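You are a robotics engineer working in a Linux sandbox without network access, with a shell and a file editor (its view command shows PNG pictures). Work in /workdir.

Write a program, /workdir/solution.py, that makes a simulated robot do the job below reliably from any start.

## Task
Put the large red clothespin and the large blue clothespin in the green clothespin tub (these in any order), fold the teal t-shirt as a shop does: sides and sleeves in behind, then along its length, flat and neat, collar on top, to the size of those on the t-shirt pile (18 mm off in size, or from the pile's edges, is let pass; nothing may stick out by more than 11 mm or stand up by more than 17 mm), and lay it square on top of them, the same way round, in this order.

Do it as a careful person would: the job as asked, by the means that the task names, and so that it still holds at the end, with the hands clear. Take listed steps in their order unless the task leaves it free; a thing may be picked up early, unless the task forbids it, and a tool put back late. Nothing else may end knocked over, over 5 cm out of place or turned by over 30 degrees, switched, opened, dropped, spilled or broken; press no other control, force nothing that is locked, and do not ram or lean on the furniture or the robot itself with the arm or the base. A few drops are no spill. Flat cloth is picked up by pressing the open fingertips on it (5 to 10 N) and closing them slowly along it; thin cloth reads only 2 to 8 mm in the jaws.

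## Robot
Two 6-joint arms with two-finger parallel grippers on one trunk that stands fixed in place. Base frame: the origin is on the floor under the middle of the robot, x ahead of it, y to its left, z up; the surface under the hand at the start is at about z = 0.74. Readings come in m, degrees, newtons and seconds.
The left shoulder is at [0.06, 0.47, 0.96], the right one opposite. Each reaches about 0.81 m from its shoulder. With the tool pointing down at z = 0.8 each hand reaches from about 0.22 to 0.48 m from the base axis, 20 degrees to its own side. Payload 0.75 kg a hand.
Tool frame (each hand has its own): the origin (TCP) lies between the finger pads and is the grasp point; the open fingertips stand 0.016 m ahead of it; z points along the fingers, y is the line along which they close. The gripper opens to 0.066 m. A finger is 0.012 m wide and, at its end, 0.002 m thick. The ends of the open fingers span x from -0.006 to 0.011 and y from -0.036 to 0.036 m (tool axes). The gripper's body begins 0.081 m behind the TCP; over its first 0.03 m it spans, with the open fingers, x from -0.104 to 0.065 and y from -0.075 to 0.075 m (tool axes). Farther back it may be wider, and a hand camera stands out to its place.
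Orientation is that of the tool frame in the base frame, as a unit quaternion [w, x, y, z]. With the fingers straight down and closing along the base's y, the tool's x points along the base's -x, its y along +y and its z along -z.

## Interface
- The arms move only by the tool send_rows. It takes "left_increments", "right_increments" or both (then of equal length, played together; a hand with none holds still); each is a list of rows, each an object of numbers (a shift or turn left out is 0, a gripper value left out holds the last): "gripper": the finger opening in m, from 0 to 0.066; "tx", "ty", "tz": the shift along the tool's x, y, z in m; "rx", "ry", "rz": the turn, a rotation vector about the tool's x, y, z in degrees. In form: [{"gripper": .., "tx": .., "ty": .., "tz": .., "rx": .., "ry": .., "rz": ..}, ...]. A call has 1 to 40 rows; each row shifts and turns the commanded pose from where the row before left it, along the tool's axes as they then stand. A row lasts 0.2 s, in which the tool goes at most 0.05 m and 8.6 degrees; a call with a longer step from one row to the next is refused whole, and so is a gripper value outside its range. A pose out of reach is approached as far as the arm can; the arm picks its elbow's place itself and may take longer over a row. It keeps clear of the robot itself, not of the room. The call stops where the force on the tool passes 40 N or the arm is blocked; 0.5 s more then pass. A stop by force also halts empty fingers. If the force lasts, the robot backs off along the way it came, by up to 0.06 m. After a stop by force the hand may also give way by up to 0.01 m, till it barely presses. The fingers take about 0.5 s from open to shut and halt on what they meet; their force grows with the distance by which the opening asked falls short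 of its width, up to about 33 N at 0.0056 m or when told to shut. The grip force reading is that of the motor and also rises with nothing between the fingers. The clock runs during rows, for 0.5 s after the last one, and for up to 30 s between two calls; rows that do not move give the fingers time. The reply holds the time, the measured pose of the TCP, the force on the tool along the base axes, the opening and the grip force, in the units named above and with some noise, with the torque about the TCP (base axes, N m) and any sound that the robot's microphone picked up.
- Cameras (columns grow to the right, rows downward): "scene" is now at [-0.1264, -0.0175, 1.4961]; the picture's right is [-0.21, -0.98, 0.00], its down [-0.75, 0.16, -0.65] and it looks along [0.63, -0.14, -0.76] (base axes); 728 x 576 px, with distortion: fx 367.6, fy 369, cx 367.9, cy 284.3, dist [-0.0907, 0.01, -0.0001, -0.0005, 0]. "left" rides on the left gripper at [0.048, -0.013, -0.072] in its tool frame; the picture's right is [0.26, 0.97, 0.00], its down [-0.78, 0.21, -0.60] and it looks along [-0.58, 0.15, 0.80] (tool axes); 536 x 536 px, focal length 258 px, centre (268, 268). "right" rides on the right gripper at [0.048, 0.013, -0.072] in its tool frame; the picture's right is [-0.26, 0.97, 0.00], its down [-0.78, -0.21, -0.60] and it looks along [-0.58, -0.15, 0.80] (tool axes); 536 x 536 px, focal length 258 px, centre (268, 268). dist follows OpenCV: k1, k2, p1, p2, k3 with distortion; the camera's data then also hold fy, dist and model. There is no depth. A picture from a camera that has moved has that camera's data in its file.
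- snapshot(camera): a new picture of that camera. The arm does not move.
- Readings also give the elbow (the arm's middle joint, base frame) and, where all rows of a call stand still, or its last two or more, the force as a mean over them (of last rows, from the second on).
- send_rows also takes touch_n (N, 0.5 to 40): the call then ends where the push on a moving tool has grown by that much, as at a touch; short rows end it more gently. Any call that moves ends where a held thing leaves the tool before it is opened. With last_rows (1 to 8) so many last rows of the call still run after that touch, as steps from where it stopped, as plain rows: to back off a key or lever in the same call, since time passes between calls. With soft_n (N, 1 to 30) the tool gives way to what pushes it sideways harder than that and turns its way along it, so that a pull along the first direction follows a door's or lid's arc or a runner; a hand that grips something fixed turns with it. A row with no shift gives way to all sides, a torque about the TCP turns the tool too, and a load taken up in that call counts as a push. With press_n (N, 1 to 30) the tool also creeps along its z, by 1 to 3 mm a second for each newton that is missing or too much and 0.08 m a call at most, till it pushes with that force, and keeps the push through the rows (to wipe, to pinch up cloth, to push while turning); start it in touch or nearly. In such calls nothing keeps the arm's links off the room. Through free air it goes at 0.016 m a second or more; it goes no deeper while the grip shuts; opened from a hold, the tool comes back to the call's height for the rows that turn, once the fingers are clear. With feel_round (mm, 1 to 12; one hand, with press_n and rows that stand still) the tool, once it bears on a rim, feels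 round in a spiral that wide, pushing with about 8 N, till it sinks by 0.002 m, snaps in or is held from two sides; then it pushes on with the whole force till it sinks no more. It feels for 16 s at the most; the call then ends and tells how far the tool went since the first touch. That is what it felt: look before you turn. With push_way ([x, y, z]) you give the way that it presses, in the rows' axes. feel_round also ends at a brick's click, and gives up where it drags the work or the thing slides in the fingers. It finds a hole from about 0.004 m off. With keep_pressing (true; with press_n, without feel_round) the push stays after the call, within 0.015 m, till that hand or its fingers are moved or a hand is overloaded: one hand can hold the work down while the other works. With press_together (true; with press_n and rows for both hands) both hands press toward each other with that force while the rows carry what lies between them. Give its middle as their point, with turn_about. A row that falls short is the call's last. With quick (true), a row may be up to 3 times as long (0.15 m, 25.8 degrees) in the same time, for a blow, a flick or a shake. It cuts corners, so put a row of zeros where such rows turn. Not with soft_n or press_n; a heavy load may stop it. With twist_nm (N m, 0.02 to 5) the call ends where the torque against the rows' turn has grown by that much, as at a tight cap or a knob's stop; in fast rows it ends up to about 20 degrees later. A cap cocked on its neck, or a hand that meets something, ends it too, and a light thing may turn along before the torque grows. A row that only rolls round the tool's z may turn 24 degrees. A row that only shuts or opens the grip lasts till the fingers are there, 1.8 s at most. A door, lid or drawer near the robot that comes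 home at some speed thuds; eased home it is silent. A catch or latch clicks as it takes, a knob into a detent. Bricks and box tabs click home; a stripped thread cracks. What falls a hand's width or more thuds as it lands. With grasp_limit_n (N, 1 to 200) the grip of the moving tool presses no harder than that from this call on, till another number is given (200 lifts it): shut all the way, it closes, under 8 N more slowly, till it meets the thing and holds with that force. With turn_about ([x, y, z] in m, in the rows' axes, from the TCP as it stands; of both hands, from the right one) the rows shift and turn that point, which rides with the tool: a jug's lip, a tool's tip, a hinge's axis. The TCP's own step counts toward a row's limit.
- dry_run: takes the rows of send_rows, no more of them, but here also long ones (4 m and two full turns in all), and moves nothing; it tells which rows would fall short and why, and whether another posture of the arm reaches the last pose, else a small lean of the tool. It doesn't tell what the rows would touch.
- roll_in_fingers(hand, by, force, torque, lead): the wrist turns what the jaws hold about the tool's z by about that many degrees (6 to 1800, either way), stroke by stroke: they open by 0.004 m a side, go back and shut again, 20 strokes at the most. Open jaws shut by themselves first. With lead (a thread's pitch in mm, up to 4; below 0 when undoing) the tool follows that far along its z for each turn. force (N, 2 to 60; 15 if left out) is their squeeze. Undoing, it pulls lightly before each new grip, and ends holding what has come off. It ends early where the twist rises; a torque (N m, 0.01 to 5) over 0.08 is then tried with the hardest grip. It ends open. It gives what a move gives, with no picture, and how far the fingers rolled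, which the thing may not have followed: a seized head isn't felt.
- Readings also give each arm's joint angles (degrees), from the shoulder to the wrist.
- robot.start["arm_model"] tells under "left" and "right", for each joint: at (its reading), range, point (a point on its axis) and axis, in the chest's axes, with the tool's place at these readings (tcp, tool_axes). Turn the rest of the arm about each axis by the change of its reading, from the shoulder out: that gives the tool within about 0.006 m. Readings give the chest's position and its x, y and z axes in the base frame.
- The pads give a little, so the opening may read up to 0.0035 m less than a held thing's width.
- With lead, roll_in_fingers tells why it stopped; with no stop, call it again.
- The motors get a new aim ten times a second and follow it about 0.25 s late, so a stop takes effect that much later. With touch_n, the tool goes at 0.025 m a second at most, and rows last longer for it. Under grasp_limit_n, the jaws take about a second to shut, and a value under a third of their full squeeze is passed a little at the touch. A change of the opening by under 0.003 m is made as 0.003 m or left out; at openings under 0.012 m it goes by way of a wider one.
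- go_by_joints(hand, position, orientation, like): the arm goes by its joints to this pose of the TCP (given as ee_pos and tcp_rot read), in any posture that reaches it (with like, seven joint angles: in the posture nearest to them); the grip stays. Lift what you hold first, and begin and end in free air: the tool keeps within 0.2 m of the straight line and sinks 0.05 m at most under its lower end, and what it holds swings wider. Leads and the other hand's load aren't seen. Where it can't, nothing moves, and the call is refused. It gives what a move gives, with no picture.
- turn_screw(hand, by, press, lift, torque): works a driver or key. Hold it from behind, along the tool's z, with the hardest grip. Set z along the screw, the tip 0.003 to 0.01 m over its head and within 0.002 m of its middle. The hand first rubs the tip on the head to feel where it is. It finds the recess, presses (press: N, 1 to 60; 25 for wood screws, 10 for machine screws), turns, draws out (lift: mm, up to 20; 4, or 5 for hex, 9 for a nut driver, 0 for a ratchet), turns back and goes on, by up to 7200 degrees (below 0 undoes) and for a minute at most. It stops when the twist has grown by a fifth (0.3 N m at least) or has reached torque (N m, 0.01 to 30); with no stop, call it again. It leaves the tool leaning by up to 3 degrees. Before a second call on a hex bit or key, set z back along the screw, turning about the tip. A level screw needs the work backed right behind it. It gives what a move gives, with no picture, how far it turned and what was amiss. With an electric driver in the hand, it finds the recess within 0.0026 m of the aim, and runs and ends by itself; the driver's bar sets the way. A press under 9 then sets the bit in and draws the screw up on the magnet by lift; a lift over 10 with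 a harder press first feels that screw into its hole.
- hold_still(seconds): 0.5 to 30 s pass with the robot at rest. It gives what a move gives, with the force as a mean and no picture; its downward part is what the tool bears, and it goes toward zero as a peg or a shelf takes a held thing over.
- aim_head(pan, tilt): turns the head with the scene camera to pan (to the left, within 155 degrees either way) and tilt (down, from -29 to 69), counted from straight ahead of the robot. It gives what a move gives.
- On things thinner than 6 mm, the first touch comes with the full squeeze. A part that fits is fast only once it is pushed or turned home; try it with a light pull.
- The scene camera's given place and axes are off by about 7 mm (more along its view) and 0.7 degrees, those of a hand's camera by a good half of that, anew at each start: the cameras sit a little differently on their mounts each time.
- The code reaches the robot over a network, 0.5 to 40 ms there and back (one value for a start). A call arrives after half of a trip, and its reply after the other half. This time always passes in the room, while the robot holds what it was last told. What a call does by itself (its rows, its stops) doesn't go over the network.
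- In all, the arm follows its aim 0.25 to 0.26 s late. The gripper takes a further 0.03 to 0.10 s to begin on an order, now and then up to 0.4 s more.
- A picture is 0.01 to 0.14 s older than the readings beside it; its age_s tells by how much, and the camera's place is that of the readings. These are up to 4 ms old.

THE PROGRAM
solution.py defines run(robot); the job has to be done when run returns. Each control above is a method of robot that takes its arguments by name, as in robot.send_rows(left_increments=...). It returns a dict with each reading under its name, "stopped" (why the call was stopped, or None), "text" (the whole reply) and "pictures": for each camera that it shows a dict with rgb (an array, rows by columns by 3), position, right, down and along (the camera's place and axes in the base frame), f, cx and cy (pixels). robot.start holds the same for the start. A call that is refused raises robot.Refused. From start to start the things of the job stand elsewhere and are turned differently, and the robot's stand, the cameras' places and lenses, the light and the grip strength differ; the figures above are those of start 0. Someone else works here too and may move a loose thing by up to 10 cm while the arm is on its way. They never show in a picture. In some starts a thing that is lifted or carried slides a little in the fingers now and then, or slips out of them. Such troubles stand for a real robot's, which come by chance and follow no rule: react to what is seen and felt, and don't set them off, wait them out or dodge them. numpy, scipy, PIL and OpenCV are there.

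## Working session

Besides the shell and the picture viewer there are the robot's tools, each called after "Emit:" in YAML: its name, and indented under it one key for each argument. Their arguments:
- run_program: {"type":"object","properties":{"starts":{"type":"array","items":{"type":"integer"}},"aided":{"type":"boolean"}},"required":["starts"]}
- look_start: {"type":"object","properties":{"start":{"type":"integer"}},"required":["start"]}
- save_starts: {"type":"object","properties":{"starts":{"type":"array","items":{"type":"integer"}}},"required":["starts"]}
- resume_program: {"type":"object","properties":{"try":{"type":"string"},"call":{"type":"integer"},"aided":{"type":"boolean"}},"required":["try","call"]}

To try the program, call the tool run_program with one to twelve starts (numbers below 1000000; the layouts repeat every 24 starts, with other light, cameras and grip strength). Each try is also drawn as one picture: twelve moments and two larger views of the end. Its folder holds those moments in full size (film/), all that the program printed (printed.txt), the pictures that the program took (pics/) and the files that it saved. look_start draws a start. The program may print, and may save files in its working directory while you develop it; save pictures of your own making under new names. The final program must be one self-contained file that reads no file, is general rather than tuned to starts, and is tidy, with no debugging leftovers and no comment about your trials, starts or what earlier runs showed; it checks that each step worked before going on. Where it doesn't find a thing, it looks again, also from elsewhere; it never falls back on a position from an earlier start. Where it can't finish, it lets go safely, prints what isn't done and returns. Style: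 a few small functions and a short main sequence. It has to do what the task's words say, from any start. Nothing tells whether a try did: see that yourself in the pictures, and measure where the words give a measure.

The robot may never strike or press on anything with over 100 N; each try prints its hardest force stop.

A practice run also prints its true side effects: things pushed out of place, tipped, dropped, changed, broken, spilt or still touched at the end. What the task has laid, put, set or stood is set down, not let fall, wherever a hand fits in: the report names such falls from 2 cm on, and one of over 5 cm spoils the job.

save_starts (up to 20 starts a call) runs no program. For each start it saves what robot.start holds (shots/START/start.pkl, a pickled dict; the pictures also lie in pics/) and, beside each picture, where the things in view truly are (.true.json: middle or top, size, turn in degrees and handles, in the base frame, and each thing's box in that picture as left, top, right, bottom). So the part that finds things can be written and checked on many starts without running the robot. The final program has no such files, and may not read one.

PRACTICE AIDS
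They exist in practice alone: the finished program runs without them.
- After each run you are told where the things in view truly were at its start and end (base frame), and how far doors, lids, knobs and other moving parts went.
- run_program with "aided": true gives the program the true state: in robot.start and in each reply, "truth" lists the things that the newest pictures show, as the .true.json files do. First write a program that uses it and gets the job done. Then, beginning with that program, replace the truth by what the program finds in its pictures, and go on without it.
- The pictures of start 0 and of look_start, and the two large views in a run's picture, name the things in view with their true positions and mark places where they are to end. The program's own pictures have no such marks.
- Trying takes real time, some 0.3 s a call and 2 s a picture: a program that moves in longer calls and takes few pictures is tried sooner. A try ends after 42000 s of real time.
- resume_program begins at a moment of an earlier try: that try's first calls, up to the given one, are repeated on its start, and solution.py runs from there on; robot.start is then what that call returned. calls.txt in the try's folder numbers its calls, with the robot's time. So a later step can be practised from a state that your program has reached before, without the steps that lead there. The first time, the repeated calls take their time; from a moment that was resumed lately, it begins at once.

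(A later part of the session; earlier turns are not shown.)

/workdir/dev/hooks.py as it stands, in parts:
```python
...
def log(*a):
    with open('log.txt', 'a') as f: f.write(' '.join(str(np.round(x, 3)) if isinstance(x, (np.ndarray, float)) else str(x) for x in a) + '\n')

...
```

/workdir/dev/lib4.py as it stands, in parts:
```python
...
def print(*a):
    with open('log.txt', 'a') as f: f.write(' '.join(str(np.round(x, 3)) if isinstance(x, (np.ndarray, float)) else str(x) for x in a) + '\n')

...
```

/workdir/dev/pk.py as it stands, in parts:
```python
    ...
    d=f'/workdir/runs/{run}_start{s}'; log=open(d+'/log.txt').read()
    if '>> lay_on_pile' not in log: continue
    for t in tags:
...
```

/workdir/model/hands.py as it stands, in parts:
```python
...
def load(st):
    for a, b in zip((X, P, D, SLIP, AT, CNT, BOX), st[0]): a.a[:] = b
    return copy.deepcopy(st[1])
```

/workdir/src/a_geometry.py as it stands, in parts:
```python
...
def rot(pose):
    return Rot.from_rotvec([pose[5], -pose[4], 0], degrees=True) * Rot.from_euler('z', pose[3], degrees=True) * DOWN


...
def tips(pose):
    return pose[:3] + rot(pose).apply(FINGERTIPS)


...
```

View /tmp/m.png

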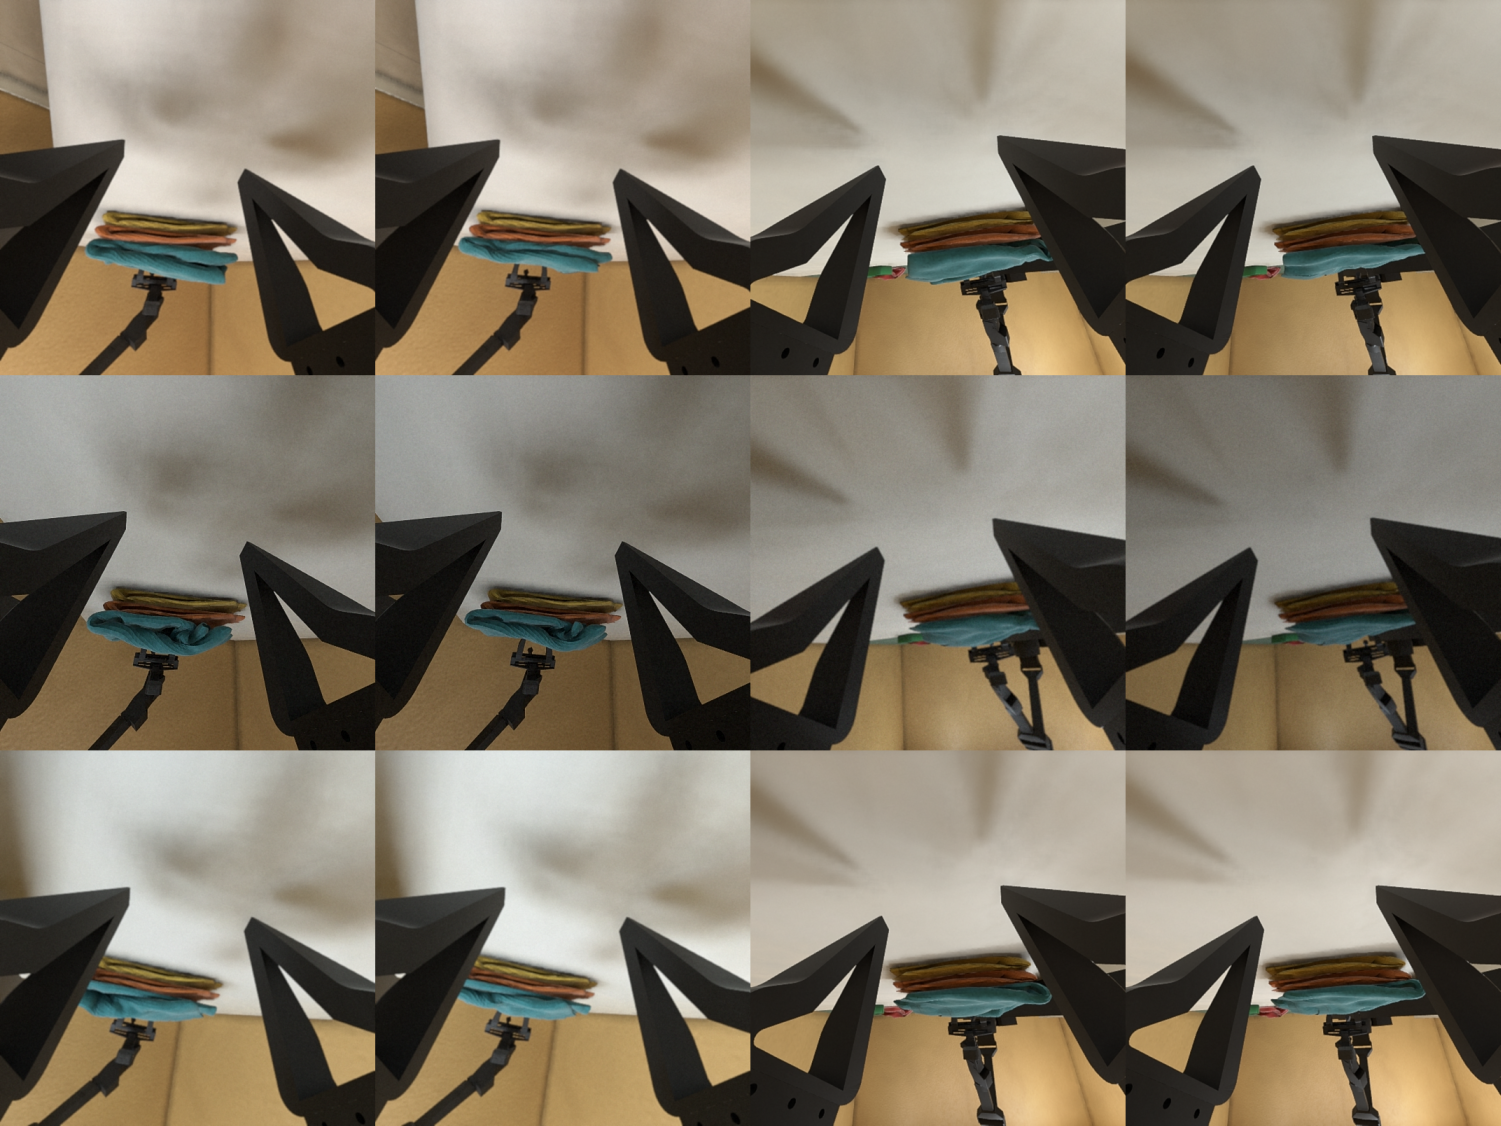

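View /workdir/runs/025_start6/film.png

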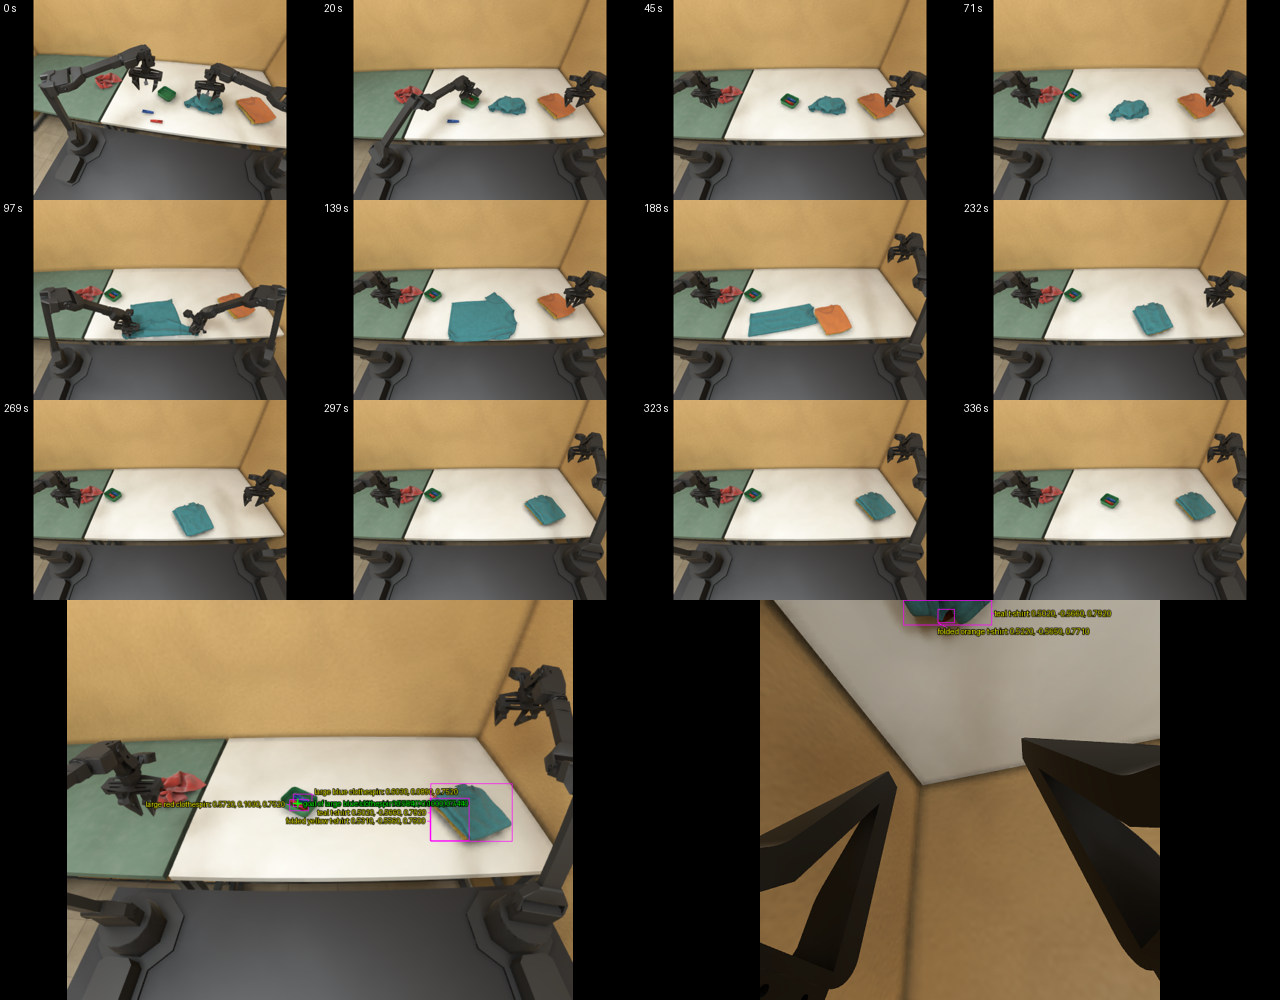

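```bash
cd /workdir && cat > dev/true.py <<'E'
"""true.py run tag..: the packet's true corners in the orange shirt's true frame"""
import sys,re,glob,numpy as np
run=sys.argv[1]
U=lambda a:np.array([np.cos(np.radians(a)),np.sin(np.radians(a))])
for tag in sys.argv[2:]:
  rows=[]
  for s in sorted([int(d.split('start')[-1]) for d in glob.glob(f'/workdir/runs/{run}_start*')]):
    L=open(f'/workdir/runs/{run}_start{s}/log.txt').read()
    m=re.search(rf'snap scene {tag} own=(\[\[.*?\]\]) neck=(\[.*?\]) open=\S+ top=(\S+) (\[\[.*?\]\])',L)
    if not m: continue
    P=eval(re.search(rf'PILE {tag} (.*)',L)[1]); c=np.array(P['orange'][0][:2]); a=P['orange'][1]+90
    F=lambda p:np.round((np.array(p)[...,:2]-c)@np.c_[U(a),U(a+90)]*1000).astype(int)
    b=eval(re.findall(r'<< box (.*)',L[:m.start()])[-1])
    k=F(eval(m[4])); k=k[np.argsort(np.arctan2(k[:,1],k[:,0]))]
    print(tag,s,'corners',k.tolist(),'hem',F(eval(m[1]))[:2].tolist(),'neck',F(eval(m[2])),'top',m[3],'| seen',F(b[0]),round(b[1]-a,1),'yellow',F(P['yellow'][0]) if 'yellow' in P else '')
E
python3 dev/true.py 025 end0 end1; python3 - <<'E'
import json
for n in range(24):
  for t in json.load(open(f'/workdir/shots/{n}/pics/000_scene.true.json'))['things']:
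    if 'folded' in t['name']: print(n,t)
E
ls runs/025_start0/pics | head; grep -o "'name': 'folded orange[^}]*}" -r runs/0{04,05,06}_start*/printed.txt 2>/dev/null | head -2
```

```text
end0 0 corners [[-115, -71], [88, -109], [122, 74], [-110, 87]] hem [[109, 32], [108, -34]] neck [95  1] top 0.832 | seen [-5  2] 1.1 yellow [ 8 -3]
end0 1 corners [[-121, -71], [79, -107], [87, 98], [-109, 114]] hem [[61, 47], [104, 13]] neck [ 99 -20] top 0.828 | seen [-13  -1] 0.8 yellow [12  3]
end0 3 corners [[-120, -95], [83, -103], [112, 87], [-113, 103]] hem [[108, 38], [121, 2]] neck [ 93 -13] top 0.826 | seen [-5  7] 1.0 yellow [12 -2]
end0 4 corners [[-128, -71], [94, -93], [101, 113], [-116, 93]] hem [[110, 65], [89, -34]] neck [93  8] top 0.819 | seen [-6  5] -0.0 yellow [11 -1]
end0 5 corners [[-129, -66], [76, -87], [124, 85], [-94, 106]] hem [[114, 48], [107, 1]] neck [ 78 -44] top 0.828 | seen [-11   5] 0.2 yellow [9 0]
end0 6 corners [[-121, -86], [73, -116], [88, 121], [-122, 101]] hem [[90, 60], [119, -25]] neck [ 97 -27] top 0.817 | seen [-5  7] 0.7 yellow [11  3]
end0 7 corners [[-127, -64], [107, -75], [101, 94], [-112, 99]] hem [[113, 54], [100, -33]] neck [ 98 -22] top 0.825 | seen [-14   2] 0.0 yellow [9 3]
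end0 10 corners [[-125, -72], [86, -106], [95, 94], [-106, 91]] hem [[82, 23], [107, -41]] neck [ 97 -25] top 0.822 | seen [-12   3] -0.2 yellow [11  1]
end0 15 corners [[-115, -92], [114, -82], [73, 107], [-130, 77]] hem [[72, 25], [119, -52]] neck [95 -8] top 0.816 | seen [-6  0] 1.1 yellow [13  2]
end0 16 corners [[-122, -96], [92, -104], [112, 114], [-108, 97]] hem [[120, 84], [125, -22]] neck [ 89 -48] top 0.816 | seen [-3  5] 0.4 yellow [11 -3]
end0 17 corners [[-122, -82], [78, -115], [88, 102], [-110, 108]] hem [[68, 66], [125, -7]] neck [ 90 -44] top 0.826 | seen [-3  1] 0.9 yellow [10  4]
end0 23 corners [[-154, -84], [55, -97], [71, 107], [-149, 102]] hem [[78, 75], [51, -3]] neck [ 62 -17] top 0.817 | seen [-4  6] 0.4 yellow [ 9 -5]
end1 0 corners [[-123, -72], [86, -111], [121, 76], [-111, 91]] hem [[109, 34], [107, -35]] neck [94 -2] top 0.821 | seen [-5  2] 1.1 yellow [ 8 -3]
end1 1 corners [[-127, -73], [79, -107], [77, 107], [-110, 115]] hem [[65, 49], [102, 14]] neck [ 98 -19] top 0.822 | seen [-13  -1] 0.8 yellow [12  3]
end1 3 corners [[-121, -96], [79, -104], [109, 89], [-121, 101]] hem [[107, 40], [117, 1]] neck [ 89 -14] top 0.818 | seen [-5  7] 1.0 yellow [12 -2]
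end1 4 corners [[-129, -78], [94, -93], [99, 115], [-120, 96]] hem [[110, 67], [89, -34]] neck [93  9] top 0.812 | seen [-6  5] -0.0 yellow [11 -1]
end1 5 corners [[-133, -70], [67, -103], [124, 88], [-97, 106]] hem [[118, 52], [109, -1]] neck [ 84 -40] top 0.817 | seen [-11   5] 0.2 yellow [9 0]
end1 6 corners [[-128, -87], [69, -121], [87, 123], [-127, 102]] hem [[89, 62], [118, -29]] neck [ 93 -32] top 0.811 | seen [-5  7] 0.7 yellow [11  3]
end1 7 corners [[-131, -66], [102, -78], [93, 101], [-115, 99]] hem [[114, 54], [98, -37]] neck [ 96 -24] top 0.819 | seen [-14   2] 0.0 yellow [9 3]
end1 10 corners [[-130, -75], [74, -115], [85, 98], [-109, 90]] hem [[84, 22], [108, -45]] neck [ 96 -30] top 0.818 | seen [-12   3] -0.2 yellow [11  1]
end1 15 corners [[-120, -94], [109, -89], [64, 112], [-130, 77]] hem [[74, 26], [116, -58]] neck [ 94 -12] top 0.814 | seen [-6  0] 1.1 yellow [13  2]
end1 16 corners [[-128, -100], [90, -107], [112, 114], [-111, 97]] hem [[120, 84], [124, -23]] neck [ 86 -50] top 0.812 | seen [-3  5] 0.4 yellow [11 -3]
end1 17 corners [[-127, -85], [93, -99], [89, 104], [-116, 106]] hem [[69, 63], [124, -7]] neck [ 88 -45] top 0.817 | seen [-3  1] 0.9 yellow [10  4]
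end1 23 corners [[-150, -86], [49, -101], [70, 109], [-151, 103]] hem [[77, 79], [53, -4]] neck [ 59 -15] top 0.812 | seen [-4  6] 0.4 yellow [ 9 -5]
13 {'name': 'folded orange t-shirt', 'centre': [0.413, -0.352, 0.771], 'size': [0.215, 0.244, 0.021], 'yaw': -119.0, 'tilt': 0, 'foot_top_z': [0.761, 0.781], 'box': [520, 211, 633, 321]}
13 {'name': 'folded yellow t-shirt', 'centre': [0.423, -0.349, 0.75], 'size': [0.215, 0.244, 0.021], 'yaw': -122.0, 'tilt': 0, 'foot_top_z': [0.738, 0.762], 'box': [515, 219, 592, 322]}
14 {'name': 'folded orange t-shirt', 'centre': [0.453, -0.384, 0.771], 'size': [0.215, 0.244, 0.021], 'yaw': -64.0, 'tilt': 0, 'foot_top_z': [0.761, 0.781], 'box': [428, 237, 532, 314]}
14 {'name': 'folded yellow t-shirt', 'centre': [0.46, -0.376, 0.75], 'size': [0.215, 0.244, 0.021], 'yaw': -66.0, 'tilt': 0, 'foot_top_z': [0.738, 0.762], 'box': [424, 260, 514, 318]}
18 {'name': 'folded orange t-shirt', 'centre': [0.373, -0.708, 0.771], 'size': [0.215, 0.244, 0.021], 'yaw': -117.0, 'tilt': 0, 'foot_top_z': [0.761, 0.781], 'box': [498, 206, 582, 271]}
18 {'name': 'folded yellow t-shirt', 'centre': [0.383, -0.704, 0.75], 'size': [0.215, 0.244, 0.021], 'yaw': -120.0, 'tilt': 0, 'foot_top_z': [0.738, 0.762], 'box': [495, 210, 574, 275]}
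000_left.json
000_left.png
000_right.json
000_right.png
000_scene.json
000_scene.png
003_scene.json
003_scene.png
005_scene.json
005_scene.png
runs/005_start0/printed.txt:'name': 'folded orange t-shirt', 'centre': [0.491, -0.525, 0.771], 'size': [0.215, 0.244, 0.021], 'yaw': -92.0, 'tilt': 0, 'foot_top_z': [0.761, 0.781]}
```

```bash
cd /workdir && python3 - <<'E'
import re,numpy as np
U=lambda a:np.array([np.cos(np.radians(a)),np.sin(np.radians(a))])
for s in (0,1,3,4,5,6,7,10,15,16,17,23):
    L=open(f'/workdir/runs/025_start{s}/log.txt').read()
    m=re.search(r'snap scene foldontopile0 own=(\[\[.*?\]\]) neck=(\[.*?\]) open=\S+ top=(\S+)',L)
    _,a,c=eval(re.search(r'<< strip_of (.*)',L)[1]); c=np.array(c[:2])
    F=lambda p:np.round((np.array(p)[...,:2]-c)@np.c_[U(a),U(a+90)]*1000).astype(int)
    print(s,re.search('VARIANT.*',L)[0],'H2,H1,S1,S2',F(eval(m[1])).tolist(),'neck',F(eval(m[2])),'top',m[3],round(a))
    P=eval(re.search(rf'PILE end0 (.*)',L)[1]); c=np.array(P['orange'][0][:2]); a=P['orange'][1]+90
    for m in re.finditer(r'snap scene (layonpile\d) own=(\[\[.*?\]\]) neck=(\[.*?\])',L):
        print('      ',m[1],F(eval(m[2])).tolist(),F(eval(m[3])),[round(p[2]-0.781,3) for p in eval(m[2])])
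E
COLS=6 python3 dev/view.py 025 all foldontopile0 0.2 0.65 -0.2 0.45 0.002 0.748
```

```text
0 VARIANT 0.18 0.086 H2,H1,S1,S2 [[-252, 40], [-240, -9], [103, 72], [121, -72]] neck [222   1] top 0.762 -78
       layonpile0 [[111, 29], [110, -34], [53, 27], [37, -41]] [97  1] [0.007, 0.019, 0.02, 0.03]
1 VARIANT 0.19 0.086 H2,H1,S1,S2 [[-248, 43], [-246, -17], [97, 63], [133, -62]] neck [222  -1] top 0.763 -77
       layonpile0 [[52, 24], [100, -9], [-3, 26], [32, -54]] [ 99 -33] [0.027, 0.009, 0.033, 0.029]
       layonpile1 [[61, 47], [104, 12], [0, 46], [40, -33]] [100 -20] [0.018, 0.012, 0.031, 0.025]
3 VARIANT 0.2 0.086 H2,H1,S1,S2 [[-237, 40], [-250, -28], [108, 53], [145, -53]] neck [229  -7] top 0.765 -76
       layonpile0 [[114, 52], [130, 9], [14, 35], [32, -20]] [105   0] [0.015, 0.01, 0.014, 0.025]
       layonpile1 [[120, 48], [128, 13], [14, 32], [42, -17]] [105  -1] [0.011, 0.004, 0.017, 0.026]
       layonpile2 [[119, 37], [131, 6], [9, 24], [46, -20]] [106 -12] [0.009, 0.005, 0.019, 0.025]
4 VARIANT 0.18 0.108 H2,H1,S1,S2 [[-253, 21], [-240, -25], [100, 55], [121, -76]] neck [226  -3] top 0.764 -79
       layonpile0 [[113, 64], [90, -36], [42, 43], [35, -35]] [95  6] [0.001, 0.021, 0.008, 0.019]
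5 VARIANT 0.18 0.086 H2,H1,S1,S2 [[-245, 22], [-235, -14], [104, 69], [132, -72]] neck [226   9] top 0.761 -80
       layonpile0 [[117, 48], [112, 2], [37, 49], [54, -30]] [ 82 -43] [0.003, 0.006, 0.021, 0.017]
6 VARIANT 0.19 0.086 H2,H1,S1,S2 [[-247, 45], [-245, -14], [113, 71], [133, -56]] neck [225   4] top 0.761 -77
       layonpile0 [[101, 59], [127, -21], [18, 30], [56, -14]] [111 -24] [0.013, 0.004, 0.018, 0.019]
7 VARIANT 0.18 0.108 H2,H1,S1,S2 [[-252, 22], [-238, -48], [91, -14], [127, -62]] neck [217   0] top 0.768 -79
       layonpile0 [[116, 56], [103, -31], [25, -5], [9, -70]] [101 -20] [0.002, 0.016, 0.015, 0.027]
10 VARIANT 0.18 0.108 H2,H1,S1,S2 [[-253, 34], [-246, -5], [119, 79], [130, -73]] neck [227   3] top 0.763 -80
       layonpile0 [[82, 24], [109, -39], [23, 53], [61, -39]] [101 -24] [0.008, 0.01, 0.018, 0.034]
15 VARIANT 0.18 0.086 H2,H1,S1,S2 [[-243, 35], [-243, -15], [126, 40], [135, -69]] neck [225  -7] top 0.767 -78
       layonpile0 [[89, 40], [98, -41], [24, 36], [59, -14]] [97  1] [0.02, 0.023, 0.024, 0.038]
       layonpile1 [[79, 24], [124, -52], [33, 20], [66, -15]] [102  -9] [0.028, 0.011, 0.02, 0.03]
16 VARIANT 0.19 0.086 H2,H1,S1,S2 [[-243, 39], [-247, -33], [107, 47], [135, -62]] neck [221   0] top 0.765 -77
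       layonpile0 [[134, 89], [142, 5], [13, 33], [34, -59]] [111 -36] [-0.006, 0.0, 0.009, 0.021]
       layonpile1 [[134, 89], [142, -5], [14, 26], [50, -48]] [113 -40] [-0.007, -0.008, 0.01, 0.023]
       layonpile2 [[133, 80], [143, -13], [15, 16], [79, -24]] [111 -44] [-0.004, 0.0, 0.009, 0.013]
17 VARIANT 0.2 0.086 H2,H1,S1,S2 [[-248, 58], [-249, -7], [102, 72], [134, -51]] neck [223 -17] top 0.764 -77
       layonpile0 [[83, 48], [132, -23], [25, 38], [50, -22]] [104 -46] [0.009, 0.004, 0.012, 0.021]
       layonpile1 [[79, 67], [138, -9], [30, 17], [58, 22]] [104 -43] [0.027, 0.006, 0.012, 0.033]
23 VARIANT 0.2 0.086 H2,H1,S1,S2 [[-251, 54], [-243, -36], [100, 35], [119, -46]] neck [223  -5] top 0.767 -79
       layonpile0 [[123, 67], [87, 0], [17, 38], [30, -22]] [103 -16] [0.008, 0.015, 0.014, 0.031]
```

View /tmp/m.png

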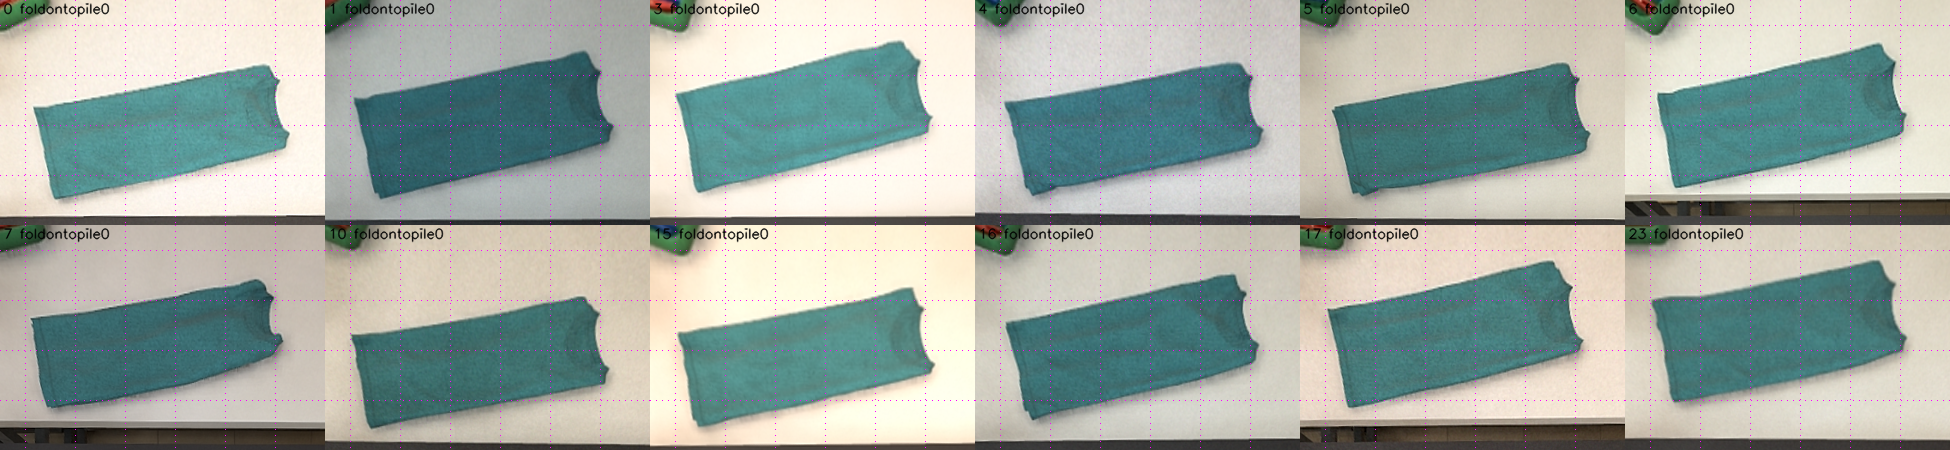

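```bash
cd /workdir && cat > /tmp/a.py <<'E'
import re,sys,glob,types,numpy as np
S=types.ModuleType('S'); exec(open('/workdir/src/a_geometry.py').read(),S.__dict__)
U=lambda a:np.array([np.cos(np.radians(a)),np.sin(np.radians(a))])
def nums(t): return np.array(t.split(),float)
for run in sys.argv[1:]:
  for s in sorted([int(d.split('start')[-1]) for d in glob.glob(f'/workdir/runs/{run}_start*')]):
    L=open(f'/workdir/runs/{run}_start{s}/log.txt').read()
    if '>> lay_on_pile' not in L: continue
    m=re.search(r'snap scene foldontopile0 own=(\[\[.*?\]\]) neck=(\[.*?\])',L)
    _,a,c=eval(re.search(r'<< strip_of (.*)',L)[1]); c=np.array(c[:2])
    F=lambda p:(np.array(p)[...,:2]-c)@np.c_[U(a),U(a+90)]*1000
    h0,n0=F(eval(m[1]))[:2],F(eval(m[2]))
    T=L[L.index('>> take_middle'):]; P={'l':[],'r':[]}
    for q in re.finditer(r'#\d+ t=\S+ r=\S+ (\w) \[(.*?)\] \[(.*?)\] err=\[(.*?)\] F=(\[.*?\]) w=(\S+)',T):
        P[q[1]].append((np.r_[nums(q[2]),nums(q[3])],nums(q[4]),eval(q[5]),float(q[6])))
    k=next(i for i,x in enumerate(P['l']) if x[0][2]>1)-1
    tl,tr=F(S.tips(P['l'][k][0])),F(S.tips(P['r'][k][0]))
    roll=[np.degrees(np.arcsin(S.rot(P[h][k][0]).apply([0,1,0])[2]))*sg for h,sg in (('l',1),('r',-1))]
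    m=re.search(r'snap scene (?:layonpile0|m22_13) own=(\[\[.*?\]\]) neck=(\[.*?\])',T)
    if not m: continue
    c,a=eval(re.findall(r'<< box (.*)',L[:L.index('>> lay_on_pile')])[-1]); c=np.array(c[:2])
    h1,n1=F(eval(m[1]))[:2],F(eval(m[2]))
    sk=(n1[1]-n0[1])-(h1[:,1]-h0[:,1]).mean()
    j=k+2 if run=='025' else k+2
    print(run,s,'span %d du(l-r) %.1f'%(tl[1]-tr[1],tl[0]-tr[0]),'roll',np.round(roll),'nips',(k+1)//2,'w',P['l'][k][3],P['r'][k][3],'skew %d'%sk,'neck %d'%(n1[1]-n0[1]),'hem',np.round(h1[:,1]-h0[:,1]),'u',np.round(h1[:,0]),round(n1[0]), 'w later',P['l'][k+2][3],P['r'][k+2][3])
E
python3 /tmp/a.py 024 025
```

```text
024 0 span 118 du(l-r) 5.4 roll [ 3. -0.] nips 1 w 0.0076 0.007 skew 6 neck -2 hem [ -6. -12.] u [102.  99.] 106 w later 0.007 0.0064
024 3 span 134 du(l-r) 1.4 roll [ 1. -2.] nips 1 w 0.0069 0.0057 skew -31 neck -14 hem [36. -1.] u [109. 100.] 115 w later 0.0062 0.0041
024 4 span 134 du(l-r) 1.1 roll [ 2. -3.] nips 1 w 0.0066 0.0058 skew -24 neck 10 hem [35. 36.] u [92. 44.] 89 w later 0.0062 0.0046
024 5 span 145 du(l-r) 2.1 roll [ 1. -1.] nips 1 w 0.0062 0.0066 skew -29 neck -21 hem [25. -9.] u [115. 101.] 107 w later 0.0057 0.0064
024 7 span 110 du(l-r) 4.7 roll [ 2. -3.] nips 1 w 0.0059 0.0076 skew -10 neck -18 hem [ 20. -36.] u [99. 81.] 109 w later 0.0057 0.007
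024 10 span 258 du(l-r) -420.2 roll [ 2. 10.] nips 2 w 0.0082 0.0034 skew -40 neck -42 hem [ 34. -38.] u [105.  57.] 106 w later 0.0071 0.0034
024 15 span 120 du(l-r) 7.4 roll [ 2. -4.] nips 1 w 0.008 0.0072 skew 29 neck 22 hem [ 20. -34.] u [88. 96.] 95 w later 0.0038 0.0065
024 16 span 113 du(l-r) 4.1 roll [ 1. -1.] nips 1 w 0.0067 0.007 skew -72 neck -46 hem [50.  1.] u [122. 135.] 107 w later 0.0058 0.0061
024 17 span 142 du(l-r) 5.1 roll [ 1. -4.] nips 1 w 0.0062 0.0059 skew -15 neck -14 hem [ 45. -44.] u [105. 113.] 113 w later 0.0062 0.0047
025 0 span 84 du(l-r) 7.0 roll [ 2. -1.] nips 1 w 0.0065 0.0082 skew 18 neck -2 hem [-15. -29.] u [116. 114.] 102 w later 0.0049 0.0046
025 1 span 82 du(l-r) 4.8 roll [ 1. -0.] nips 1 w 0.0062 0.0058 skew -27 neck -32 hem [-19.   8.] u [ 65. 112.] 111 w later 0.005 0.0055
025 3 span 236 du(l-r) -376.5 roll [ 1. 14.] nips 2 w 0.0062 0.0055 skew -17 neck -2 hem [ 3. 28.] u [119. 135.] 110 w later 0.0057 0.0055
025 4 span 108 du(l-r) 5.4 roll [ 1. -1.] nips 1 w 0.0062 0.0067 skew -7 neck 3 hem [ 38. -16.] u [119.  96.] 100 w later 0.0048 0.0062
025 5 span 83 du(l-r) 2.3 roll [-0. -1.] nips 1 w 0.009 0.0055 skew -73 neck -57 hem [21. 10.] u [128. 123.] 93 w later 0.0042 0.009
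025 6 span 238 du(l-r) -380.1 roll [ 3. 11.] nips 3 w 0.0103 0.03 skew -32 neck -36 hem [  6. -15.] u [107. 132.] 116 w later 0.0065 0.066
025 7 span 102 du(l-r) 3.8 roll [ 1. -1.] nips 1 w 0.0059 0.0073 skew -45 neck -22 hem [32. 14.] u [130. 116.] 115 w later 0.0057 0.0065
025 10 span 108 du(l-r) 9.9 roll [ 2. -1.] nips 1 w 0.0058 0.0075 skew -4 neck -29 hem [-13. -37.] u [ 94. 121.] 113 w later 0.0037 0.0068
025 15 span 85 du(l-r) 8.4 roll [ 2. -0.] nips 1 w 0.0072 0.0061 skew 17 neck 5 hem [  4. -27.] u [ 96. 104.] 103 w later 0.0049 0.0057
025 16 span 81 du(l-r) 4.1 roll [ 1. -1.] nips 1 w 0.0072 0.0078 skew -79 neck -41 hem [44. 32.] u [137. 145.] 113 w later 0.0061 0.0061
025 17 span 85 du(l-r) 4.2 roll [ 2. -1.] nips 1 w 0.0062 0.0059 skew -15 neck -30 hem [-12. -19.] u [ 87. 135.] 106 w later 0.0059 0.0059
025 23 span 86 du(l-r) 4.7 roll [ 1. -4.] nips 1 w 0.0061 0.0064 skew -35 neck -17 hem [ 7. 29.] u [128.  91.] 107 w later 0.0058 0.0061
```

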